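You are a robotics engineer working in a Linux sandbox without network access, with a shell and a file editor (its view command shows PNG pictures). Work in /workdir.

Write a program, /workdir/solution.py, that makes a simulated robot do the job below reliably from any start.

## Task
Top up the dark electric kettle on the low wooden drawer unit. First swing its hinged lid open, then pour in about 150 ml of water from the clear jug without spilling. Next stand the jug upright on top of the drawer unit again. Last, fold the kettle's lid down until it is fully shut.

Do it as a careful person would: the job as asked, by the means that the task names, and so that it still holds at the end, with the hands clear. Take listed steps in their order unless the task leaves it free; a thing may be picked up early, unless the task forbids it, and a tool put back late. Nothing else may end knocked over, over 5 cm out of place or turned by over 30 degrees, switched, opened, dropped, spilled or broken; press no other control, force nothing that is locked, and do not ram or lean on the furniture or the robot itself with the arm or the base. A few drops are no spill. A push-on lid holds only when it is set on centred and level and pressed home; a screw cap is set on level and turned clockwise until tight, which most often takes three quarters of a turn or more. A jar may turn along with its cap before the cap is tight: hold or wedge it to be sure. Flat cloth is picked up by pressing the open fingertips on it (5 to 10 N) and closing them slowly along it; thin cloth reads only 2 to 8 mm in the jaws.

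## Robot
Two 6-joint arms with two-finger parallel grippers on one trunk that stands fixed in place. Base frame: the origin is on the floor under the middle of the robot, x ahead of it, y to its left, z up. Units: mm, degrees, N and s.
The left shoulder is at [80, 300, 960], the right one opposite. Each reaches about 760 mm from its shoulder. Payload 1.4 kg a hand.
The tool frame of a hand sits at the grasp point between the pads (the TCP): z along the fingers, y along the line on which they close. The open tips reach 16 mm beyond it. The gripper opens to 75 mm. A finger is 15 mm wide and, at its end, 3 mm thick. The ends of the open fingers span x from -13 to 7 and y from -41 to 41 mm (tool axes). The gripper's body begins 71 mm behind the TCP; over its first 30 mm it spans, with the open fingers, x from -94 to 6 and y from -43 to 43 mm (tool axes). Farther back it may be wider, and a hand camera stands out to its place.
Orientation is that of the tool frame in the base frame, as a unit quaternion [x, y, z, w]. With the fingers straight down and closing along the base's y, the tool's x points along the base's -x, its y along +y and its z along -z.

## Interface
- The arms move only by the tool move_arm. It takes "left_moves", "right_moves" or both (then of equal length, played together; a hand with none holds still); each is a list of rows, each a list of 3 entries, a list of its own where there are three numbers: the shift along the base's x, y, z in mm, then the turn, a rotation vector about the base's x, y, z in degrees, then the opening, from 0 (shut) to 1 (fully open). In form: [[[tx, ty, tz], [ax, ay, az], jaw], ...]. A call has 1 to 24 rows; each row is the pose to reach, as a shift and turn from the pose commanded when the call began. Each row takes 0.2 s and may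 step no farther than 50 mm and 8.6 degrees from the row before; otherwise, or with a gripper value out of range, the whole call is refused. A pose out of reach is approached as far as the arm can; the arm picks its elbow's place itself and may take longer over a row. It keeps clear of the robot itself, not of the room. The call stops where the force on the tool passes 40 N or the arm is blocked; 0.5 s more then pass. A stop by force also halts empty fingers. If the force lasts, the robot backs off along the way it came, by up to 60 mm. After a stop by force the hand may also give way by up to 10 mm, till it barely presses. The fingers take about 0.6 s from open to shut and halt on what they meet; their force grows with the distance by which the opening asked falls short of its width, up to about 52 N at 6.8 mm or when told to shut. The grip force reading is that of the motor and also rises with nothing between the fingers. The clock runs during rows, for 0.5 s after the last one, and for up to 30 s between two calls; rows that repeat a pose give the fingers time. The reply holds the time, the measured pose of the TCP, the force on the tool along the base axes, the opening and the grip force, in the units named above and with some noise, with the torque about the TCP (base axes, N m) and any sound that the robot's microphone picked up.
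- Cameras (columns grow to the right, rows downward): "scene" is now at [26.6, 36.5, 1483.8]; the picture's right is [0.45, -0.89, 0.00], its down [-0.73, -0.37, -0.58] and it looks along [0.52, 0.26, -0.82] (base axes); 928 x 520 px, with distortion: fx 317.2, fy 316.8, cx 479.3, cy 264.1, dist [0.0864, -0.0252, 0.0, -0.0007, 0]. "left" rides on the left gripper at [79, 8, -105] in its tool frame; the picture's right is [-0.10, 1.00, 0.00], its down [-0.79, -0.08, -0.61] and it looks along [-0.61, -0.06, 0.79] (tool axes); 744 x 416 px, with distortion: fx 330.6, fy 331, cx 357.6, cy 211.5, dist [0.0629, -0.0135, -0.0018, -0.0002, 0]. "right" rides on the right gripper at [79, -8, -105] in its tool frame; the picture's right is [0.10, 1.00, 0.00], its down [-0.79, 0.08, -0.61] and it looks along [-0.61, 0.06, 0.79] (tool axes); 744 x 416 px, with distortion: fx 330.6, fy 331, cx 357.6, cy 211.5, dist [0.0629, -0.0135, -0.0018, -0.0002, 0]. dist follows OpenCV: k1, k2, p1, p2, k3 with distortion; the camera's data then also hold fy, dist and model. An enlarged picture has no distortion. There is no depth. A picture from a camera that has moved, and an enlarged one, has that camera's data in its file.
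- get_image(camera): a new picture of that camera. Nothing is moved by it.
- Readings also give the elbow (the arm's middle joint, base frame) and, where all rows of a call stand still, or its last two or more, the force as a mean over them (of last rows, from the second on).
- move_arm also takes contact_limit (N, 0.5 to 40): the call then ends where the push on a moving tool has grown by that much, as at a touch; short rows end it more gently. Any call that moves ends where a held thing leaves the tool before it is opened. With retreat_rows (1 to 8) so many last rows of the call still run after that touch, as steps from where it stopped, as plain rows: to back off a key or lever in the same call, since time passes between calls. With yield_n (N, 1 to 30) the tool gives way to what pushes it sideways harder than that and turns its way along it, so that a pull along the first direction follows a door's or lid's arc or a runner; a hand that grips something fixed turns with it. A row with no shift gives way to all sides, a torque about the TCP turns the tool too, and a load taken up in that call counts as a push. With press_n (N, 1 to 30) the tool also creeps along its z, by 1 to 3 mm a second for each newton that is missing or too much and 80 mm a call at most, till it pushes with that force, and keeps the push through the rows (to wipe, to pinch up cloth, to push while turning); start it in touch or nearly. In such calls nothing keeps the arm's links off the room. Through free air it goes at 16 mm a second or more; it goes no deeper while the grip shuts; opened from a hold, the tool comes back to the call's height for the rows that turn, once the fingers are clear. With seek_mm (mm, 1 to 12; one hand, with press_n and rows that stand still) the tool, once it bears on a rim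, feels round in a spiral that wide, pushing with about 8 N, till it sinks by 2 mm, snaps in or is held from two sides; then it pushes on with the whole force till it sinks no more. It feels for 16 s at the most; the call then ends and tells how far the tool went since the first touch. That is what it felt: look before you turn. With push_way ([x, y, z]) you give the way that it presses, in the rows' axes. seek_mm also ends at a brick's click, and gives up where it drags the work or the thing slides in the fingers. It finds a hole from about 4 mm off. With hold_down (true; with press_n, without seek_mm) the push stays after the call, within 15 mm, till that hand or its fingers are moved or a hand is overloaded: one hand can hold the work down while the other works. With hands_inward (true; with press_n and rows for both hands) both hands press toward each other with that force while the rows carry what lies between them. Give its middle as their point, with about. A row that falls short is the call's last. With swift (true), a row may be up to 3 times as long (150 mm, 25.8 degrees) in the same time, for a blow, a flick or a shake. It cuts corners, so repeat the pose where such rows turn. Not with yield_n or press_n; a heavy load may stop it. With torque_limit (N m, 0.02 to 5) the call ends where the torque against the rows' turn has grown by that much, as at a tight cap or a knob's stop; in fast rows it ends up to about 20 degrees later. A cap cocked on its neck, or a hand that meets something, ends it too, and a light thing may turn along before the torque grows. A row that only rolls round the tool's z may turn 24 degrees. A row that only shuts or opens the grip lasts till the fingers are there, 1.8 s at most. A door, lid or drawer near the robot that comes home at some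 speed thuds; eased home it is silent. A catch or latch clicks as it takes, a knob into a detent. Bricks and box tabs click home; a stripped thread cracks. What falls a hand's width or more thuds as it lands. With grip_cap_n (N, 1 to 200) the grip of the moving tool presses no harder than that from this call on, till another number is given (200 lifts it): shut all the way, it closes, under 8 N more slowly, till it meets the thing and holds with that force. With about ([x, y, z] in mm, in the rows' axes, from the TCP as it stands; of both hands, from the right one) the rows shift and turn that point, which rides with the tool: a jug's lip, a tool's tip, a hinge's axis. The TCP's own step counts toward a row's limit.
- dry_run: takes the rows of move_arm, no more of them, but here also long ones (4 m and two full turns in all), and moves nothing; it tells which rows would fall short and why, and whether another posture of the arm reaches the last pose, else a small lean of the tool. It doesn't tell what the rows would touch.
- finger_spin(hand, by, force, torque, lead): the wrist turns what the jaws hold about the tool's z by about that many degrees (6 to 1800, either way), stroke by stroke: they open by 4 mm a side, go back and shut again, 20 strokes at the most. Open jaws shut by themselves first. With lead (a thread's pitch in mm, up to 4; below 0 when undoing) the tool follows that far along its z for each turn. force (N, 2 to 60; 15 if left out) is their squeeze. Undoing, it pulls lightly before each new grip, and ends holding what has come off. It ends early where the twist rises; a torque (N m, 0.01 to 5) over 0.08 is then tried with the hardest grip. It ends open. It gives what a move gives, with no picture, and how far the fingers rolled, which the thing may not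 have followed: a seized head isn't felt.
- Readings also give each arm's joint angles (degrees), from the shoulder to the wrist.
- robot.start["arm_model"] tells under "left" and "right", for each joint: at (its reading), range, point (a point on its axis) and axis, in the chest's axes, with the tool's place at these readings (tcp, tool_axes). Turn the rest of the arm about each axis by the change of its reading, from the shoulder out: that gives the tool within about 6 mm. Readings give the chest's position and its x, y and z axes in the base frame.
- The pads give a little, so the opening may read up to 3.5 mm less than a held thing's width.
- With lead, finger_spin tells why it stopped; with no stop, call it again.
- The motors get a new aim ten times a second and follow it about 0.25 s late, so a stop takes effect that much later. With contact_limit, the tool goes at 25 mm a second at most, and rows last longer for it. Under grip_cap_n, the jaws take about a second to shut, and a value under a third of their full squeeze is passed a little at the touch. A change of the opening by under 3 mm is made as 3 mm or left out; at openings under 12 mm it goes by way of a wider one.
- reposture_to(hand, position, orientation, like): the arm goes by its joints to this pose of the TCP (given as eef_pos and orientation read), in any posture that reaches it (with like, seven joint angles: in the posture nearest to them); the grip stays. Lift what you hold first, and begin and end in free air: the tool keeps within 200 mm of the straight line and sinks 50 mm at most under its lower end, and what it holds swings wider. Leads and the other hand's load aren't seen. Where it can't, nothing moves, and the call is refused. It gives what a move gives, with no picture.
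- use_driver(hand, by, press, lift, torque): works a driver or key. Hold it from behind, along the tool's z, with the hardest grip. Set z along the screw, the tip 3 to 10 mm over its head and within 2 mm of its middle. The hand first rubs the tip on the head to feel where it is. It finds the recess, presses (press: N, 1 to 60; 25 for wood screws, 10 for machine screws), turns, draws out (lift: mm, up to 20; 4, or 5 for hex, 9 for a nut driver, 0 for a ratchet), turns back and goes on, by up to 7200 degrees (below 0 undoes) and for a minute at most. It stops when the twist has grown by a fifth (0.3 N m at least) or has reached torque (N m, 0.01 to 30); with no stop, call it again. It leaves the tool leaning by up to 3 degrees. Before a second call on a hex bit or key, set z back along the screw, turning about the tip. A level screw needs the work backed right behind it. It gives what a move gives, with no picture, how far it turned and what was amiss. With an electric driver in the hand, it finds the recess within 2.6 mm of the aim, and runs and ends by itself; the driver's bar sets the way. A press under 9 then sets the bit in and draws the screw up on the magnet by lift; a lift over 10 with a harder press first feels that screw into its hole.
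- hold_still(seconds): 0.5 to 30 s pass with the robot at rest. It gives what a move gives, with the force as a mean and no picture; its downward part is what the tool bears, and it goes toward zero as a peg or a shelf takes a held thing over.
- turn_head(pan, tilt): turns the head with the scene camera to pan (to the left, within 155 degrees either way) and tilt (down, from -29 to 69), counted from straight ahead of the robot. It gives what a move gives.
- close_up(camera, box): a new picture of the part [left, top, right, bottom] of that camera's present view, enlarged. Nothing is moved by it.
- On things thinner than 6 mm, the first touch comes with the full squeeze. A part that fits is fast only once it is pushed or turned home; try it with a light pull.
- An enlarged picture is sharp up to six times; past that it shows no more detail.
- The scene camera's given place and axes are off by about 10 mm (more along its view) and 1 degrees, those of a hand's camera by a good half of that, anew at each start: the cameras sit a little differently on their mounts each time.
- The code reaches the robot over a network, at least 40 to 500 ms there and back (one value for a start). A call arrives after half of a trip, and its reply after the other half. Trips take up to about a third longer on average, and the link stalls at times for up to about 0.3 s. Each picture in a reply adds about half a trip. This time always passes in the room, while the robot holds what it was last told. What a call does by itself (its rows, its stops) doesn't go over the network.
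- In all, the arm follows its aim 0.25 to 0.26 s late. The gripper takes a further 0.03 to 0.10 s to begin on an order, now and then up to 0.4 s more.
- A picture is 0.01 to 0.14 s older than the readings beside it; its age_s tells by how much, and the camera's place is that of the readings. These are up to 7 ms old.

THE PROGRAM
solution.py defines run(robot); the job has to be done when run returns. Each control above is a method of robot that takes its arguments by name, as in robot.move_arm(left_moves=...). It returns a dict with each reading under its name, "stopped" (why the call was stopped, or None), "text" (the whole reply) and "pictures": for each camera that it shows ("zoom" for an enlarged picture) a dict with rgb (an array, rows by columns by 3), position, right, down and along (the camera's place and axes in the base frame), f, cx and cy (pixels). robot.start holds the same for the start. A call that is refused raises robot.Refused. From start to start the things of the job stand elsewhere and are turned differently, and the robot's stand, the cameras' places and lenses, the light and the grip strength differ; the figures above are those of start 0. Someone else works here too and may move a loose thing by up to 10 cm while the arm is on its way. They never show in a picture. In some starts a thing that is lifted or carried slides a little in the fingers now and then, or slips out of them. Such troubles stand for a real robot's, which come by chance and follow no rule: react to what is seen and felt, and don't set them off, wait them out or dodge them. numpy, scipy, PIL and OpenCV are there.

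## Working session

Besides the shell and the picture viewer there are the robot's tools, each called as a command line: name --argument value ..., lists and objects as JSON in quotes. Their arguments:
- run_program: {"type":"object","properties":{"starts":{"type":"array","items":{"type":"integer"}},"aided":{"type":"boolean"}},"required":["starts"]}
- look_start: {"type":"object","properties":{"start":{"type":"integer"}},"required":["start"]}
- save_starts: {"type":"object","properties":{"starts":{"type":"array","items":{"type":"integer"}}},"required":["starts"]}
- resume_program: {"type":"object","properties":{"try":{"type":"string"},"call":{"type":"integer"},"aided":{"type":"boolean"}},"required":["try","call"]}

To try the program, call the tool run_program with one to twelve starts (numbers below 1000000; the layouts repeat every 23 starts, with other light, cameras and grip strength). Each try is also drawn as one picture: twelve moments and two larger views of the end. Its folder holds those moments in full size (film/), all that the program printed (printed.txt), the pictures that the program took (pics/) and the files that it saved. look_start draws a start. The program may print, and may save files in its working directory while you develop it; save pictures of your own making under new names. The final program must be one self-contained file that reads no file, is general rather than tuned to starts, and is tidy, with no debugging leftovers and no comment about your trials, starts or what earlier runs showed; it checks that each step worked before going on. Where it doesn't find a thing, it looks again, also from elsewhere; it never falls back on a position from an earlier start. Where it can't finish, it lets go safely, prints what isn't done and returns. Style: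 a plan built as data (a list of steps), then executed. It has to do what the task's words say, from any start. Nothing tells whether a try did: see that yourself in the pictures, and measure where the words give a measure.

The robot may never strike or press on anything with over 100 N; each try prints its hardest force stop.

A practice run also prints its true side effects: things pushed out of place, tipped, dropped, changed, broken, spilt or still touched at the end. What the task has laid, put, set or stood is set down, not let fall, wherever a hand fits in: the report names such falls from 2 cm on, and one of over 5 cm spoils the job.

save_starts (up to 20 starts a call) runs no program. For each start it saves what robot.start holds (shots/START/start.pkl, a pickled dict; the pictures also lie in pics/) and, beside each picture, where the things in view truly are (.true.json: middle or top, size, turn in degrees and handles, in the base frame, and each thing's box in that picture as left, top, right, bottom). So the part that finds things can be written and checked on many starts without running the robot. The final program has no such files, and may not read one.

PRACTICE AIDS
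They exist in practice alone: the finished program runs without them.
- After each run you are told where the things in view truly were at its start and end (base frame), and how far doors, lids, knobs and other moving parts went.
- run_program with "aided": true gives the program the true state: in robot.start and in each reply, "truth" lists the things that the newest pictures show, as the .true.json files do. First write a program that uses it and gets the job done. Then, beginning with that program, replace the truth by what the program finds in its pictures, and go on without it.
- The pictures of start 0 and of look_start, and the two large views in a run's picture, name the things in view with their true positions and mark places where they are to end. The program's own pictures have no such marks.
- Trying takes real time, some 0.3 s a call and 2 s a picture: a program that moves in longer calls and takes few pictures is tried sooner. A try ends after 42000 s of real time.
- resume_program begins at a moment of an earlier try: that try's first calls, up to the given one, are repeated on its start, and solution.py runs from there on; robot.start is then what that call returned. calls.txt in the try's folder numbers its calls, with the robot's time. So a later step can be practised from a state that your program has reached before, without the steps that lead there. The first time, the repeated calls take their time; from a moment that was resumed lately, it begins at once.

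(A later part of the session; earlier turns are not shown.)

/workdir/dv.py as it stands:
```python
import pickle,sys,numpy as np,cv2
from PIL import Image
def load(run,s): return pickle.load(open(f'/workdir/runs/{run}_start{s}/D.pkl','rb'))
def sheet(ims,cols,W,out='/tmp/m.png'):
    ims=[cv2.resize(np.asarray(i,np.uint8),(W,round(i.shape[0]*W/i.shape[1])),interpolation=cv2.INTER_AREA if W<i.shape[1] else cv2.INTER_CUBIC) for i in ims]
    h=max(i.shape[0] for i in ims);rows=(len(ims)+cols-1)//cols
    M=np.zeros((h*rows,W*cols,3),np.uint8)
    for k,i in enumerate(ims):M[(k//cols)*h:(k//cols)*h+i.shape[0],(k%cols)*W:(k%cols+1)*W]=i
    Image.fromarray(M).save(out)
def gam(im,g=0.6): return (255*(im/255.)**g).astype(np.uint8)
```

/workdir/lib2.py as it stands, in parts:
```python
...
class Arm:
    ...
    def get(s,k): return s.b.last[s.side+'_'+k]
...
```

View /tmp/m.png

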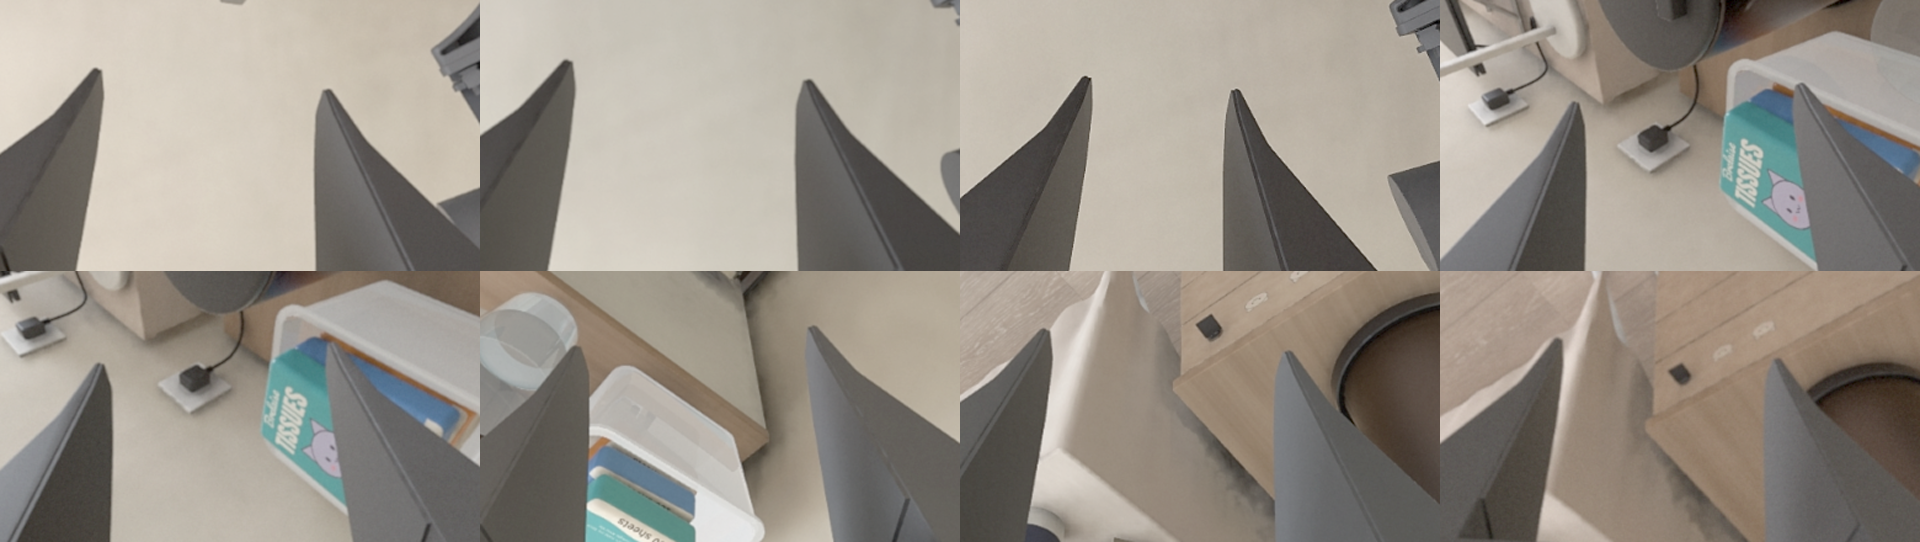

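```bash
cd /workdir && cat > vis.py <<'EOF'
import numpy as np, cv2
from collections import namedtuple
from scipy.spatial.transform import Rotation
UP=np.array([0,0,1.])
def turn(v): return Rotation.from_rotvec(np.radians(v)).as_matrix()
def turn_of(R): return np.degrees(Rotation.from_matrix(R).as_rotvec())
def unit(v): return np.asarray(v,float)/np.linalg.norm(v)
def heading(a): return np.array([np.cos(np.radians(a)),np.sin(np.radians(a)),0.])
Curve=namedtuple('Curve','points kind weight pad',defaults=('edge',1.0,0.0))
def blur(im,s): return cv2.GaussianBlur(im,(0,0),s)
def slopes(im): return cv2.Sobel(im,-1,1,0,scale=1/8),cv2.Sobel(im,-1,0,1,scale=1/8)
def nearby_peak(e): return cv2.dilate(e,np.ones((5,5),np.uint8))
class View:
    def __init__(self,picture):
        self.rgb=np.asarray(picture['rgb'],np.float32)
        self.eye=np.array(picture['position'],float)
        self.axes=np.array([picture[k] for k in('right','down','along')],float)
        self.focal=np.array([picture['f'],picture.get('fy',picture['f'])])
        self.centre=np.array([picture['cx'],picture['cy']])
        self.dist=np.array(picture.get('dist',np.zeros(5)))
        self.maps={}
    def project(self,points):
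        local=(points-self.eye)@self.axes.T
        depth=np.maximum(local[...,2],1)
        x,y=local[...,0]/depth,local[...,1]/depth
        k1,k2,p1,p2=self.dist[:4]
        r2=np.minimum(x*x+y*y,2.5)
        g=1+r2*(k1+k2*r2)
        u=x*g+2*p1*x*y+p2*(r2+2*x*x);v=y*g+p1*(r2+2*y*y)+2*p2*x*y
        return np.stack([u,v],-1)*self.focal+self.centre,depth
    def features(self,kind,scale):
        if (kind,scale) not in self.maps:
            if scale: m=blur(self.features(kind,0),scale)
            else:
                tone=blur(16*np.sqrt(self.rgb+8),1.0)
                if kind=='dark':
                    gx,gy=slopes(tone.mean(2));e=gx*gx+gy*gy
                    m=np.dstack([gx,gy])*(np.sqrt(e)/(nearby_peak(e)+2))[...,None]
                elif kind=='edge':
                    gx,gy=slopes(tone);xx,yy,xy=(gx*gx).mean(2),(gy*gy).mean(2),(gx*gy).mean(2)
                    m=np.dstack([xx-yy,2*xy])/(nearby_peak(xx+yy)+1)[...,None]
                else:
                    blue=blur((tone[...,1]+tone[...,2])/2-tone[...,0],1.0)
                    gx,gy=slopes(blue);(xx,xy),yy=slopes(gx),slopes(gy)[1]
                    gap=np.hypot(xx-yy,2*xy)+1e-6;e=np.maximum(gap-xx-yy,0)/2
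                    m=np.dstack([yy-xx,-2*xy])*(e*e/gap/(nearby_peak(e*e)+.02))[...,None]
            self.maps[kind,scale]=m.astype(np.float32)
        return self.maps[kind,scale]
    def outline(self,curve):
        uv,depth=self.project(curve.points)
        t=np.gradient(uv,axis=-2);n=t[...,::-1]*[-1,1]/(np.linalg.norm(t,axis=-1,keepdims=True)+1e-9)
        return uv+n*(curve.pad*self.focal[0]/depth)[...,None],n
    def response(self,curve,scale):
        uv,n=self.outline(curve)
        m=cv2.remap(self.features(curve.kind,scale),uv.astype(np.float32),None,cv2.INTER_LINEAR)
        if curve.kind!='dark': n=np.stack([n[...,0]**2-n[...,1]**2,2*n[...,0]*n[...,1]],-1)
        return (m*n).sum(-1)
    def score(self,curves,scale):
        return sum(c.weight*self.response(c,scale).mean(-1) for c in curves)/sum(c.weight for c in curves)
    def fit(self,model,start,spread,scales=(8,4,2,1,.5),prior=.004,rounds=6,size=300):
        rng=np.random.default_rng(0)
        start,spread=np.array(start,float),np.array(spread,float)
        mean,cov=np.zeros(len(start)),np.eye(len(start))
        for scale in scales:
            for _ in range(rounds):
                trial=rng.multivariate_normal(mean,cov,size)
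                value=self.score(model(start+trial*spread),scale)*np.hypot(1,scale*.7)-prior*(trial**2).sum(1)
                step=trial[np.argsort(-value)[:size//8]]-mean
                mean,cov=mean+step.mean(0),.25*cov+.75*step.T@step/len(step)
            cov=cov*1.5
        best=start+mean*spread
        return best,float(self.score(model(best[None]),1)[0])
def line(a,b,n=12): return np.linspace(np.array(a,float),np.array(b,float),n)
def ring(r,z,a=0,b=360,n=60):
    t=np.radians(np.linspace(a,b,n));return np.c_[r*np.cos(t),r*np.sin(t),np.full(n,z)]
def placed(curves,pos,rot):
    return [c._replace(points=c.points@np.swapaxes(rot,-1,-2)+pos[...,None,:]) for c in curves]
EOF
cat >> dv.py <<'EOF'
from vis import *
np.set_printoptions(precision=1,suppress=True,linewidth=200)
def draw(view,curves,k=2,box=None,g=0.6,col=(255,0,0),im=None):
    if im is None: im=cv2.resize(gam(view.rgb,g),None,fx=k,fy=k,interpolation=cv2.INTER_CUBIC)
    for c in curves:
        uv=view.outline(c)[0].reshape(-1,2)
        for u,v in uv:
            if abs(u)<3000 and abs(v)<3000: cv2.circle(im,(int(round(((u+.5)*k-.5)*16)),int(round(((v+.5)*k-.5)*16))),16,col,-1,cv2.LINE_AA,4)
    if box: im=im[box[1]*k:box[3]*k,box[0]*k:box[2]*k]
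    return im
EOF
cat > f1.py <<'EOF'
from dv import *
from scipy.optimize import minimize
S=[0,1,5,7,12,16,20,15];DS={s:load('017',s) for s in S}
def toolview(p):
    v=View(p);pos,R=p['tool'];v.eye=(v.eye-pos)@R;v.axes=v.axes@R;return v
def finger(g,w):
    P=np.array([[g[0],g[1],g[2]],[g[3],g[4],g[5]],[g[6],g[7],g[8]],[g[9],g[10],g[11]],[g[12],g[13],g[14]],[g[15],g[16],g[17]]])
    out=[]
    for s in(1,-1):
        Q=(P+[0,w/2,0])*[1,s,1];Q=Q[::s]
        for a,b in zip(Q[:-1],Q[1:]):
            n=4 if np.linalg.norm(a-b)<6 else 10
            out.append(Curve(line(a+(b-a)*.1,b-(b-a)*.1,n),'dark',n/10))
    return out
g=np.array([-35,0,-20,-12,0,16, 5,0,16,5,2.5,16, 5,6,-8,5,18,-35.])
V=[(s,k,toolview(DS[s][k]),DS[s][k].get('width',75)) for s in S for k in('R0','R1','L0')]
for s,k,v,w in V[:3]:print(v.eye,v.axes*100)
sheet([draw(v,finger(g,w),2,(150,100,600,360)) for s,k,v,w in V[:6]],3,620)
print([v.score(placed(finger(g,w),np.zeros((1,3)),np.eye(3)),8) for s,k,v,w in V[:6]])
EOF
python3 f1.py
```

```text
[  78.5   -6.9 -105.1] [[  9.6  99.5   0. ]
 [-78.7   7.6 -61.2]
 [-60.9   5.8  79.1]]
[  78.6   -7.2 -105.3] [[  9.8  99.5   0.1]
 [-78.7   7.8 -61.2]
 [-60.9   5.9  79.1]]
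[  79.9    8.4 -105.7] [[-10.   99.5  -0.1]
 [-78.7  -7.9 -61.2]
 [-60.9  -6.1  79.1]]
[array([-0.]), array([-0.]), array([-0.]), array([-0.1]), array([-0.1]), array([-0.1])]
```

View /tmp/m.png

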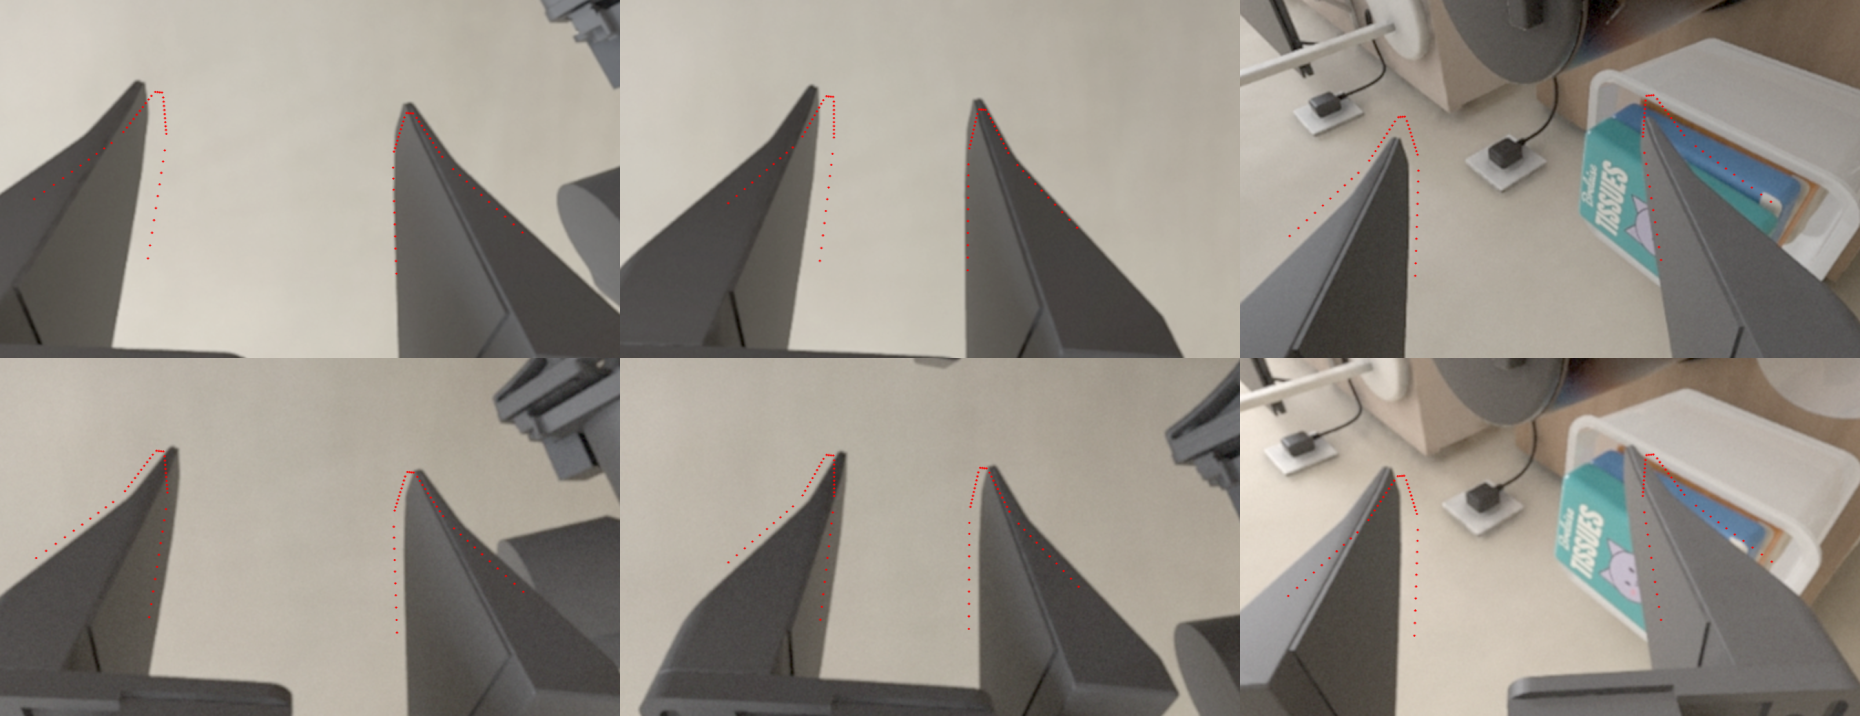

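```bash
cd /workdir && cat >> dv.py <<'EOF'
def offsets(view,c,W=3):
    uv,n=view.outline(c);uv=uv.reshape(-1,2);n=n.reshape(-1,2)
    t=np.arange(-W,W+.01,.25)
    m=cv2.remap(view.features(c.kind,.5),(uv[:,None]+n[:,None]*t[:,None]).astype(np.float32),None,cv2.INTER_CUBIC)
    nn=n if c.kind=='dark' else np.stack([n[:,0]**2-n[:,1]**2,2*n[:,0]*n[:,1]],-1)
    r=(m*nn[:,None]).sum(-1)*np.exp(-(t/W)**2/3)
    k=r.argmax(1);ok=(k>0)&(k<len(t)-1)&(r.max(1)>.3)
    return uv+n*t[k][:,None],n,ok*r.max(1)
def bundle(items,x,sig,iters=6,W=3):
    """items: list of (view, f(x)->curves, indices used)"""
    x0=x.copy();x=x.copy()
    for it in range(iters):
        H=np.diag(1/sig**2);b=(x0-x)/sig**2;E=[]
        for view,f,idx in items:
            cs=f(x);T=[offsets(view,c,W) for c in cs]
            tg=np.vstack([t[0] for t in T]);n=np.vstack([t[1] for t in T]);w=np.hstack([t[2] for t in T])
            pr=lambda x:(np.vstack([view.outline(c)[0].reshape(-1,2) for c in f(x)])*n).sum(1)
            p0=pr(x);e=(tg*n).sum(1)-p0;w=w/(1+(e/.8)**2)
            J=np.array([(pr(x+np.eye(len(x))[i]*.01)-p0)/.01 for i in idx]).T
            H[np.ix_(idx,idx)]+=J.T@(J*w[:,None]);b[idx]+=J.T@(w*e);E+=list(np.abs(e[w>0]))
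        x+=np.linalg.solve(H,b)
    print('median err',np.median(E),len(E))
    return x
def toolview(p):
    v=View(p);pos,R=p['tool'];v.eye=(v.eye-pos)@R;v.axes=v.axes@R;return v
EOF
cat > f1.py <<'EOF'
from dv import *
S=[0,1,5,7,12,16,20,15];DS={s:load('017',s) for s in S}
def finger(g,w):
    P=g.reshape(-1,3);out=[]
    for s in(1,-1):
        Q=(P+[0,w/2,0])*[1,s,1];Q=Q[::-s]
        for k,(a,b) in enumerate(zip(Q[:-1],Q[1:])):
            n=4 if k==2 else 10
            out.append(Curve(line(a+(b-a)*.1,b-(b-a)*.1,n),'dark',n/10))
    return out
g=np.array([-35,0,-20,-10,0,16, 5,0,16,5,2.5,16, 5,6,-8,5,18,-35.])
keys={'R':('R0','R1','R2','sright'),'L':('L0','J0','J1','sleft')}
x=list(g);sig=[3,1,3, 3,.5,.5, 1,.5,.1,1,.5,.1, 3,3,3,3,3,3];items=[]
for s in S:
    for h,ks in keys.items():
        v=toolview(DS[s][ks[0]]);w=DS[s][ks[0]]['width']
        t,sc=v.fit(lambda p:placed(finger(g,w),p,np.eye(3)),[0,0,0],[5,5,5])
        i=len(x);x+=list(t);sig+=[5]*3
        for k in ks:
            vv=toolview(DS[s][k]);vv.eye,vv.axes=v.eye,v.axes;w=DS[s][k].get('width',75)
            items.append((vv,lambda x,i=i,w=w:placed(finger(x[:18],w),x[i:i+3],np.eye(3)),list(range(18))+[i,i+1,i+2]))
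x=bundle(items,np.array(x),np.array(sig),8,5)
print(x[:18].reshape(-1,3));print(x[18:].reshape(-1,6));print(x[18:].reshape(-1,3).mean(0),x[18:].reshape(-1,3).std(0))
sheet([draw(v,f(x),2,(150,100,600,360)) for v,f,_ in items[0:12:2]],3,620)
EOF
time python3 f1.py
```

```text
median err 0.2499999999256488 5119
[[-35.8   0.8 -19.4]
 [ -8.2   0.1  15.5]
 [  4.4   0.2  16.1]
 [  4.9   2.8  16. ]
 [  5.3   7.3 -11.6]
 [  5.7  16.8 -35.5]]
[[ 6.3 -3.3 -5.  -4.1 -1.9 -5. ]
 [-0.9  3.3  4.3  0.6 -5.3  5.5]
 [ 7.2  3.9 -6.6 -3.6  9.  -2.3]
 [ 1.4 -1.5 -2.2  1.7  3.3  1.9]
 [ 3.4 -6.1 -8.2 -0.4 -3.3 -0.7]
 [ 7.  -3.7 -6.8  3.6 -0.6 -5.1]
 [-1.1  3.7  5.7  8.6 -1.4 -2.6]
 [ 7.1 -3.9 -6.   1.   3.8 -6.1]]
[ 2.4 -0.2 -2.5] [3.9 4.1 4.4]
real	0m14.440s
user	0m13.546s
sys	0m0.963s
```

View /tmp/m.png

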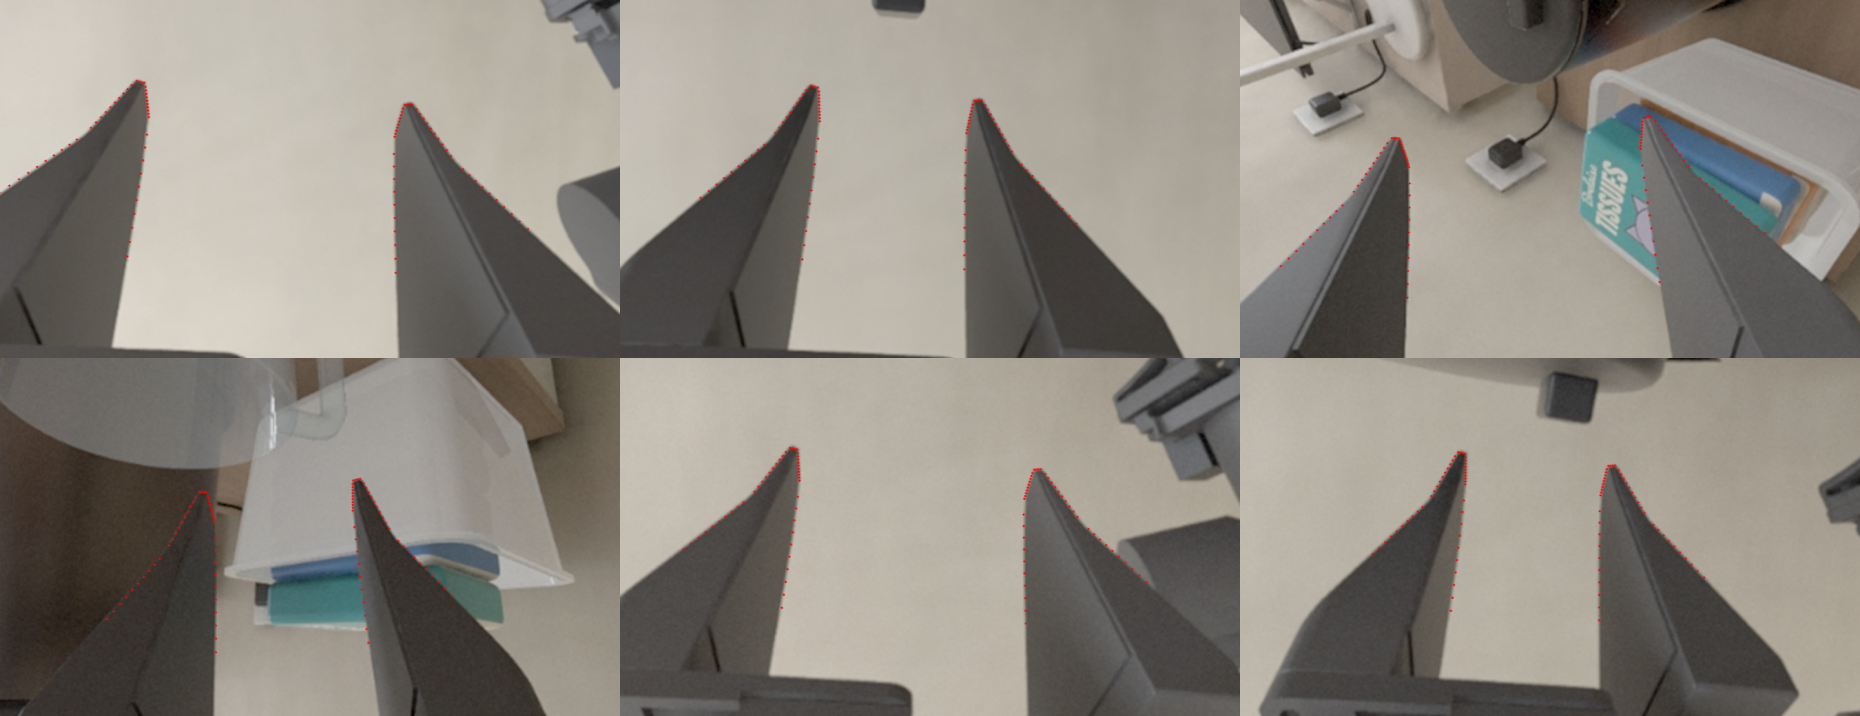

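```bash
cd /workdir && cat > models.py <<'EOF'
from vis import *
FINGER=np.array([[-35.8,.8,-19.4],[-8.2,.1,15.5],[4.4,.2,16.1],[4.9,2.8,16],[5.3,7.3,-11.6],[5.7,16.8,-35.5]])
def fingers(width):
    curves=[]
    for side in(1,-1):
        corners=((FINGER+[0,width/2,0])*[1,side,1])[::-side]
        for k,(a,b) in enumerate(zip(corners,corners[1:])):
            n=4 if k==2 else 10
            curves.append(Curve(line(a+(b-a)*.1,b-(b-a)*.1,n),'dark',n/10))
    return curves
EOF
cat > f2.py <<'EOF'
from dv import *
from models import *
import time
O=[]
for s in range(26):
    st=pickle.load(open(f'shots/{s}/start.pkl','rb'));o=[]
    for h in('left','right'):
        p=dict(st['pictures'][h]);p['tool']=(np.array(st[h+'_eef_pos']),Rotation.from_quat(st[h+'_orientation']).as_matrix())
        v=toolview(p);t0=time.time()
        t,sc=v.fit(lambda p:placed(fingers(st[h+'_width']),p,np.eye(3)),[2,0,-2],[5,5,5]);O.append(t);o+=[v.eye,t,round(sc,2)]
    print(s,*o,round(time.time()-t0,2))
print(np.mean(O,0),np.std(O,0))
EOF
python3 f2.py
```

```text
0 [  79.5    7.7 -105.6] [-4.4 -2.3 -4.8] 0.49 [  78.3   -7.4 -105.3] [ 6.2 -3.4 -5.3] 0.46 0.17
1 [  79.6    7.9 -105.4] [ 0.5 -5.9  5.2] 0.45 [  78.8   -7.1 -105.3] [-0.8  3.3  4.2] 0.4 0.17
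2 [  79.8    7.8 -105.9] [-5.4 -7.2  2.7] 0.46 [  78.8   -7.6 -104.9] [ 0.4 -4.9 -0.4] 0.39 0.17
3 [  79.2    7.4 -105.6] [-2.2 -0.1 -2.3] 0.4 [  78.8   -7.2 -105.3] [ 5.3 -0.2 -5.1] 0.39 0.16
4 [  79.4    7.7 -105.4] [  7.8   1.3 -10.4] 0.55 [  78.6   -7.5 -105.3] [ 9.   3.2 -6.3] 0.34 0.16
5 [  79.5    8.2 -105.8] [-3.6  9.3 -2.4] 0.5 [  78.9   -7.5 -105.1] [ 19.4   6.4 -13. ] 0.17 0.16
6 [  79.6    7.6 -105.5] [0.5 2.2 8.9] 0.44 [  78.6   -7.1 -105.2] [  2.4 -10.    2.1] 0.42 0.15
7 [  79.4    7.7 -105.5] [1.4 3.2 1.7] 0.38 [  78.6   -7.  -105.2] [ 6.3  0.4 -9.2] 0.33 0.15
8 [  79.6    7.7 -105.6] [-2.2 -9.8  0.2] 0.5 [  79.2   -7.  -105.1] [-2.5 -3.  -3.4] 0.42 0.15
9 [  79.7    7.6 -105.5] [ 7.8  2.1 -2.3] 0.51 [  78.7   -7.1 -105.3] [-1.8  6.3 -6.5] 0.43 0.15
10 [  79.8    7.4 -105.5] [ 3.1  2.4 -9.7] 0.56 [  78.5   -7.4 -105.2] [ 0.5 -1.7 -9.2] 0.2 0.16
11 [  79.6    8.1 -105.6] [ 2.6 -2.9  0.7] 0.47 [  78.6   -7.1 -105. ] [-5.1 -5.   5.4] 0.42 0.16
12 [  79.5    7.9 -105.7] [-0.3 -3.5 -0.2] 0.45 [  78.9   -7.2 -105.1] [ 4.3 -5.6 -8.3] 0.43 0.16
13 [  79.4    7.8 -105.6] [ 5.8 -2.  -9. ] 0.52 [  78.8   -7.2 -105.4] [ 12.2   6.6 -16.8] 0.33 0.16
14 [  79.5    7.9 -105.7] [ 4.  -1.4 -2.5] 0.42 [  78.7   -7.7 -105.2] [ 1.6 -2.4 -5.6] 0.41 0.16
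15 [  79.7    7.9 -105.6] [ 1.1  4.1 -6. ] 0.57 [  78.5   -7.4 -105. ] [ 7.2 -3.9 -5.7] 0.39 0.14
16 [  79.7    8.2 -105.5] [ 3.3 -0.7 -4.5] 0.55 [  78.7   -7.2 -105.3] [ 7.1 -4.1 -7.7] 0.4 0.15
17 [  79.6    8.2 -105.7] [-4.4 -4.7 -4.2] 0.43 [  79.2   -7.2 -105.3] [-0.6  2.1 -1.9] 0.44 0.15
18 [  79.3    8.1 -105.7] [ 0.8 -0.4  6.9] 0.55 [  78.6   -7.2 -105.2] [-2.4 -0.1 -2.9] 0.48 0.15
19 [  79.4    7.5 -105.3] [-6.9 -3.6  4.6] 0.51 [  79.    -7.1 -105. ] [ 9.  -6.7 -0.3] 0.43 0.15
20 [  79.7    7.8 -105.5] [ 8.5 -1.2 -2.5] 0.49 [  78.9   -7.2 -105. ] [-0.8  4.   5.7] 0.39 0.16
21 [  79.5    7.6 -105.5] [-3.1  5.   4.2] 0.48 [  78.7   -7.2 -105.1] [ 2.7 -4.4 -0. ] 0.41 0.16
22 [  79.3    7.7 -105.8] [-2.2 -2.8  3.1] 0.43 [  78.6   -7.4 -105.3] [ 6.7 15.  -4.5] 0.15 0.17
23 [  79.5    7.9 -105.9] [-4.3 -0.2  3.7] 0.21 [  78.4   -7.5 -105.2] [-3.1  5.4 -8.7] 0.38 0.16
24 [  79.8    7.8 -105.6] [ 3.3 -9.2 -1.1] 0.37 [  78.5   -7.1 -105.3] [-7.6  0.8  5.7] 0.42 0.17
25 [  79.4    8.  -105.5] [-2.1  5.1  2. ] 0.59 [  78.6   -7.3 -105.1] [-4.4 -0.1  5.1] 0.46 0.17
[ 1.6 -0.5 -2.1] [5.3 4.9 5.6]
```

```bash
cd /workdir && cat > f3.py <<'EOF'
from dv import *
from models import *
S=[0,1,5,7,12,16,20,15];DS={s:load('017',s) for s in S}
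names='Rl zl rho Rg zg Rt Rb kx kw kl kz kb sx sw sz Rbase zbase'.split()
g0=np.array([63,9,5, 68,1, 69,74, -42,7.2,15,28,14, -89,24,0, 80,-200.])
def kettle(g,eye):
    Rl,zl,rho,Rg,zg,Rt,Rb,kx,kw,kl,kz,kb,sx,sw,sz,Rbase,zbase=g
    az=np.degrees(np.arctan2(eye[1],eye[0]));half=np.degrees(np.arccos(70/np.hypot(*eye[:2])))
    cs=[Curve(ring(Rl,zl,az+half-8,az+368-half,50),'edge',3,rho),Curve(ring(Rg,zg,az-half+10,az+half-10,30),'edge',1.5)]
    for s in(1,-1):
        h=heading(az+s*half);cs.append(Curve(line(h*Rt-UP*15,h*Rb-UP*160,14),'edge',.7))
    top=[np.array([kx+a*kw,b*kl,kz]) for a,b in((1,1),(-1,1),(-1,-1),(1,-1),(1,1))]
    for a,b in zip(top,top[1:]): cs.append(Curve(line(a+(b-a)*.15,b-(b-a)*.15,6),'edge',.3))
    bear=[np.cross(unit(np.array([-42,0,0])-eye),unit(np.array([-42+a*7,b*15,0])-eye))[2] for a,b in((1,1),(-1,1),(-1,-1),(1,-1))]
    for k in(np.argmin(bear),np.argmax(bear)): cs.append(Curve(line(top[k]-UP*2,top[k]-UP*(kz-kb-2),6),'edge',.3))
    for s in(1,-1): cs.append(Curve(line([sx+2,s*2,sz],[-68,s*sw*.9,sz],8),'edge',.3))
    cs.append(Curve(ring(Rbase,zbase,az-80,az+80,24),'edge',.7))
    return cs
def handview(D,k,cache={}):
    ref='R0' if k[0]=='R' else 'L0';key=(id(D),ref)
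    if key not in cache:
        v=toolview(D[ref]);t,sc=v.fit(lambda p:placed(fingers(D[ref]['width']),p,np.eye(3)),[1,0,-1],[5,5,5])
        cache[key]=(v.eye-t+[1,0,-.5],v.axes)
    v=View(D[k]);pos,R=D[k]['tool'];v.eye=pos+R@cache[key][0];v.axes=cache[key][1]@R.T;return v
def kpos(D):
    K=np.array(D['T']['kettle lid']['centre']);K[2]=822;return K
R0=turn([0,0,-40])
if __name__=='__main__':
    x=list(g0);sig=[3]*len(g0);sig[1]=3;sig[4]=.1;items=[];lab=[]
    for s in S:
        D=DS[s];K=kpos(D)
        for k in('kettle','L0','L1','L2','R0','R1','R2'):
            v=View(D[k]) if k=='kettle' else handview(D,k)
            eye=(v.eye-K)@R0;cs=kettle(g0,eye)
            p,sc=v.fit(lambda p:placed(cs,K+p[:,:3],turn(p[:,3:])@R0),np.zeros(6),[10,10,10,2.5,2.5,2.5],scales=(12,8,4,2,1,.5))
            eye=(v.eye-K-p[:3])@turn(p[3:])@R0
            i=len(x);x+=list(p);sig+=[10]*3+[3]*3;lab.append((s,k,sc))
            items.append((v,lambda x,i=i,eye=eye,K=K:placed(kettle(x[:len(g0)],eye),K+x[i:i+3],turn(x[i+3:i+6])@R0),list(range(len(g0)))+list(range(i,i+6))))
    x=bundle(items,np.array(x),np.array(sig,float),6,4)
    print(dict(zip(names,np.round(x[:len(g0)],1).tolist())))
    for (s,k,sc),p in zip(lab,x[len(g0):].reshape(-1,6)):print(s,k,'%.2f'%sc,p)
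    sheet([draw(items[0][0],items[0][1](x),2,(200,100,700,450))]+[draw(v,f(x),2,(150,0,550,230)) for v,f,_ in items[1:7]+items[23:25]],3,620)
EOF
time python3 f3.py
```

```text
median err 0.49999999987937827 6639
{'Rl': 63.1, 'zl': 8.9, 'rho': 4.8, 'Rg': 69.1, 'zg': 1.0, 'Rt': 70.5, 'Rb': 74.5, 'kx': -42.1, 'kw': 7.4, 'kl': 14.8, 'kz': 27.1, 'kb': 14.0, 'sx': -89.1, 'sw': 26.7, 'sz': -0.9, 'Rbase': 79.4, 'zbase': -197.8}
0 kettle 0.38 [-4.5 -7.1  5.   0.5 -1.   0.2]
0 L0 0.35 [-1.  -4.3  8.3 -0.5 -0.9  0.2]
0 L1 0.29 [ 2.7 -4.5  4.6 -0.5 -0.7  2.7]
0 L2 0.33 [-1.1 -4.1  7.  -0.9 -0.2  2.5]
0 R0 0.18 [ 4.4 -0.1 10.1 -9.2 10.4 -0.1]
0 R1 0.24 [ 3.7  2.4 -2.4 -1.   0.   3.1]
0 R2 0.22 [30.5 28.1 -5.7 -3.9  5.1  1. ]
1 kettle 0.35 [ 7.9  6.5  0.5 -0.4 -0.3  1.1]
1 L0 0.34 [-4.6 -9.6 12.  -0.3 -2.8 -3.1]
1 L1 0.32 [-5.1 -7.5 10.2 -0.7 -2.3 -1.9]
1 L2 0.26 [ 5.7 -7.2 10.4  0.   1.1 -3.2]
1 R0 0.23 [ 6.8 20.8  5.4 -1.8  6.6  1.3]
1 R1 0.22 [ 9.9 28.7  5.3 -1.7  5.3  3.6]
1 R2 0.23 [ 4.8 22.7  5.9 -1.4  6.9  0.6]
5 kettle 0.37 [-6.7 -9.6  7.  -0.1 -0.5  0.2]
5 L0 0.37 [ 8.7  0.6  8.2 -0.  -1.   4.1]
5 L1 0.37 [ 7.6 -1.1  8.9 -0.  -1.3  3.8]
5 L2 0.34 [ 7.1 -3.6  8.4 -0.4 -0.7  5.7]
5 R0 0.31 [ 4.3  5.7 26.7 -0.2 -5.8  1.4]
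5 R1 0.26 [ 2.2 10.8 23.7  0.1 -5.4 -1.5]
5 R2 0.26 [ 1.5 16.2 21.1 -0.6 -3.3 -2.7]
7 kettle 0.36 [-7.2 -2.4 23.1 -1.1 -0.7  2.3]
7 L0 0.34 [-4.2 -3.7 -4.4 -0.3  1.4 -1. ]
7 L1 0.32 [-1.5 -1.4 -4.3 -0.3  1.4 -0.3]
7 L2 0.31 [-0.7 -0.9 -4.8 -0.1  1.5 -0.3]
7 R0 0.25 [ 4.5 24.5 23.  -1.8  6.2 -0.5]
7 R1 0.22 [22.5 23.  10.2 -1.1  1.2  3.7]
7 R2 0.25 [31.4 26.  11.6  0.1 -3.2  0.8]
12 kettle 0.36 [  5.9  -7.7 -14.1   0.2  -0.3   0. ]
12 L0 0.32 [-1.6 -7.3 11.7  1.7 -3.9 -2.4]
12 L1 0.32 [-3.2 -8.4 10.3  1.5 -4.  -2.1]
12 L2 0.27 [-2.6 -9.1  8.6  1.4 -3.4  0.1]
12 R0 0.16 [ 1.7  0.1 -5.7 -3.9  3.5 -1.1]
12 R1 0.17 [14.8 16.3 -9.6 -6.6  7.   3. ]
12 R2 0.20 [ 28.6  26.1 -10.4  -4.1   3.4  -4.6]
16 kettle 0.38 [-6.7  1.7 13.7  0.5 -0.5 -0.3]
16 L0 0.33 [-5.9 -9.3  3.8 -0.1 -1.3 -3.5]
16 L1 0.32 [-5.  -8.4  3.  -0.2 -1.3 -3. ]
16 L2 0.31 [-5.5 -7.6  2.3 -0.  -1.5 -3.4]
16 R0 0.21 [ 8.7 15.9  8.5 -5.1  2.7  2.9]
16 R1 0.20 [10.9 16.5  6.5 -5.5  3.1  3.1]
16 R2 0.24 [22.2 26.5  3.5 -3.2  4.7 -4.6]
20 kettle 0.37 [ 0.7 -5.5 -0.8  0.2 -0.9 -0.3]
20 L0 0.33 [ 2.1 -7.8 21.1  0.1 -4.9 -0.6]
20 L1 0.34 [-1.4 -9.4 19.6  0.  -5.1 -1.3]
20 L2 0.21 [ 11.6 -10.3  13.5   1.3   1.    4.8]
20 R0 0.32 [ 2.4  5.5 20.   1.2 -2.2  1. ]
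20 R1 0.29 [-0.4  7.6 17.9  1.4 -2.1  0.4]
20 R2 0.26 [ 0.1 10.8 17.3 -0.6 -1.3 -2. ]
15 kettle 0.35 [-14.4   3.5  -8.   -0.1  -0.    2.6]
15 L0 0.33 [-1.2 -7.5 18.  -1.5 -2.5 -0.6]
15 L1 0.31 [-2.  -6.4 16.9 -1.7 -2.3  0.6]
15 L2 0.29 [-2.5 -5.6 15.  -2.1 -1.6  2.1]
15 R0 0.26 [11.2 24.8 14.4 -2.7  5.   1.7]
15 R1 0.26 [13.  31.5 11.1 -0.7  5.4  3.5]
15 R2 0.24 [22.6 18.5 11.9 -0.4  5.5 -4.3]
real	0m36.518s
user	0m34.549s
sys	0m1.674s
```

View /tmp/m.png

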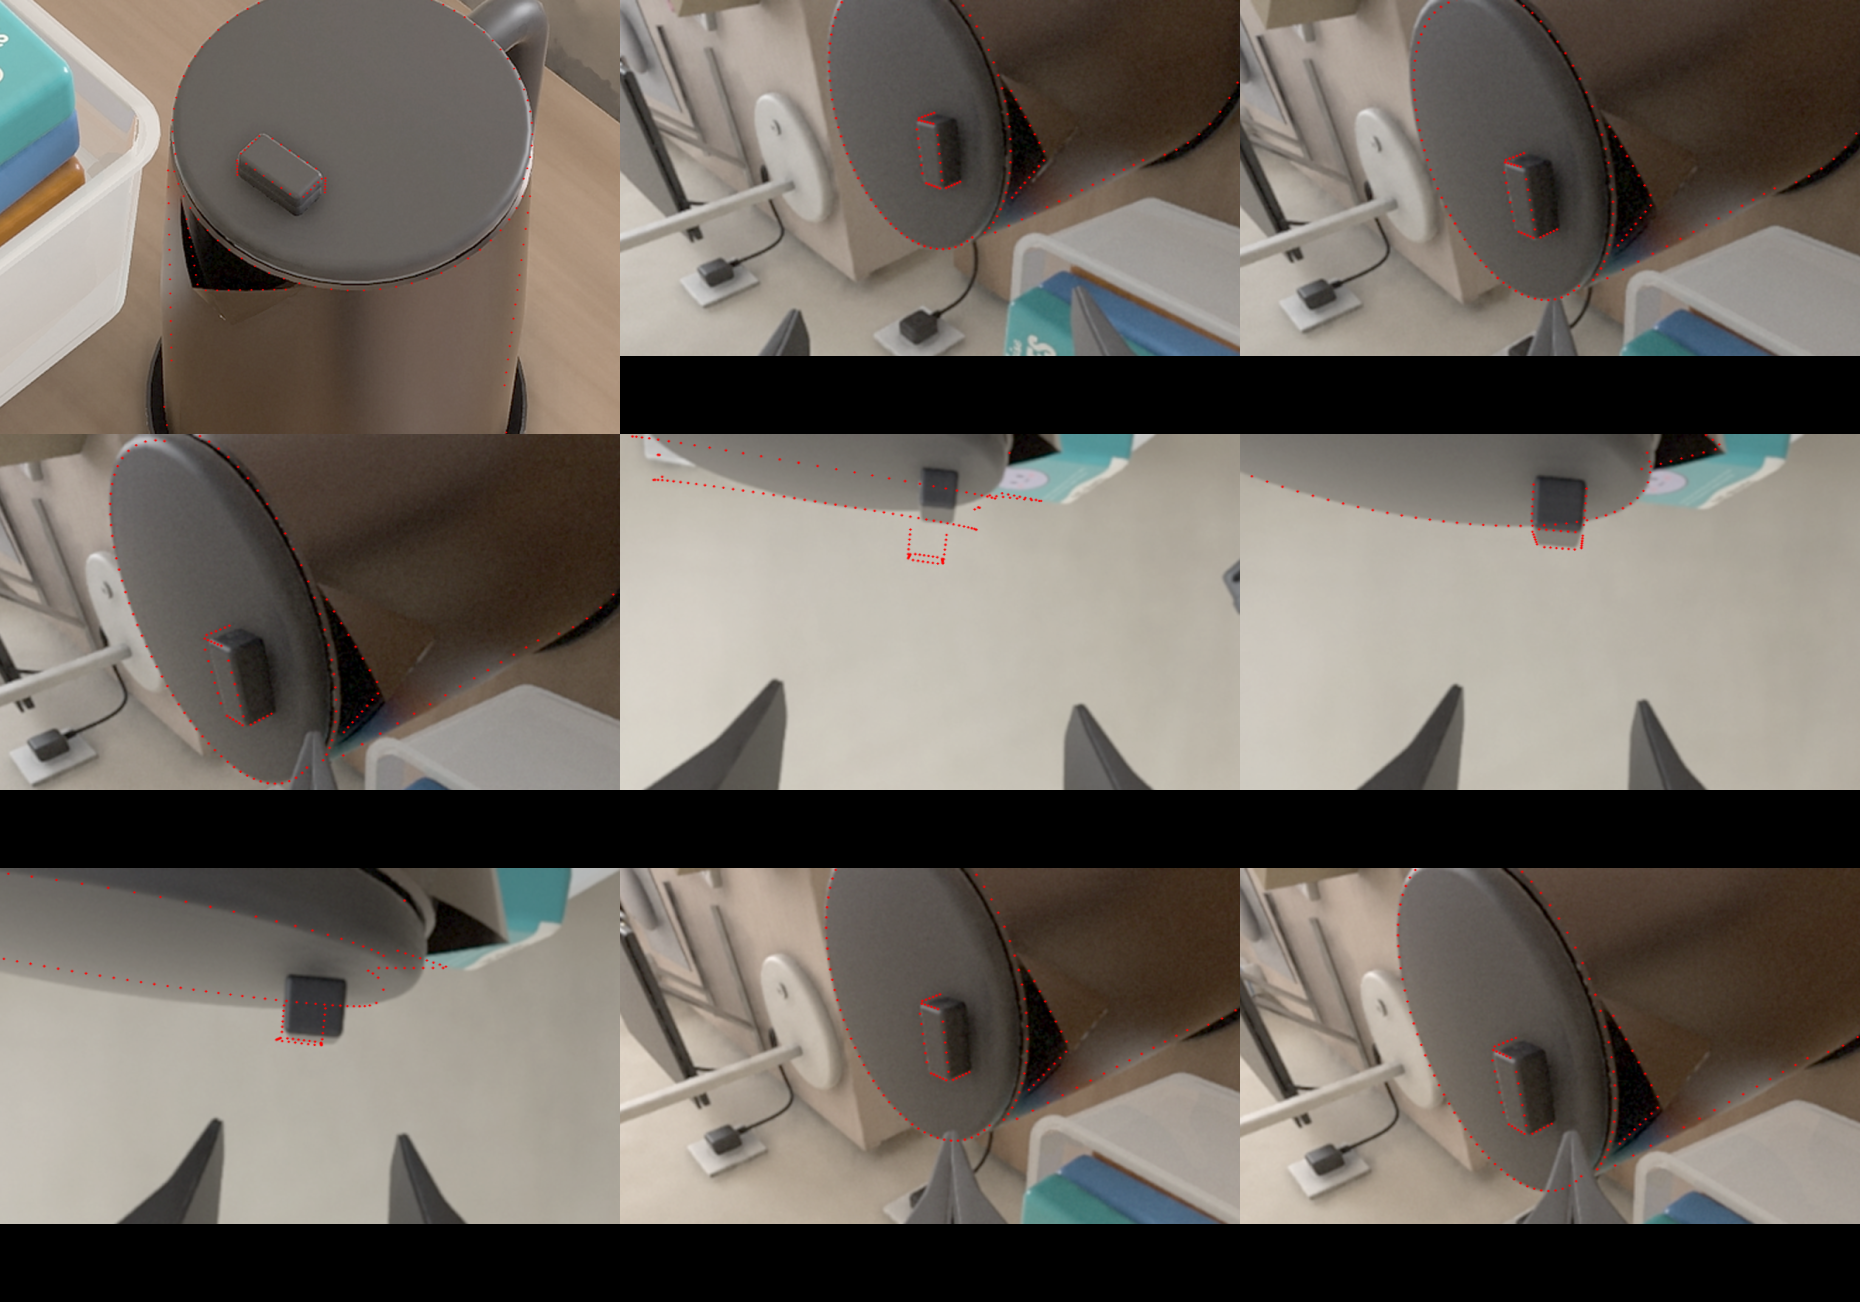

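```bash
cd /workdir && python3 -c "
from dv import *
ims=[]
for s,k in ((0,'jug'),(5,'jug'),(16,'J1')):
    D=load('017',s);v=View(D[k]);b=(slice(60,460),slice(220,720)) if k=='jug' else (slice(0,300),slice(100,475))
    ims.append(gam(D[k]['rgb'][b]))
    for kind in('edge','water'):
        m=np.linalg.norm(v.features(kind,0),axis=2)[b];ims.append(np.dstack([np.clip(m*255,0,255)]*3))
sheet(ims,3,560)
"
```

```text
(no output)
```

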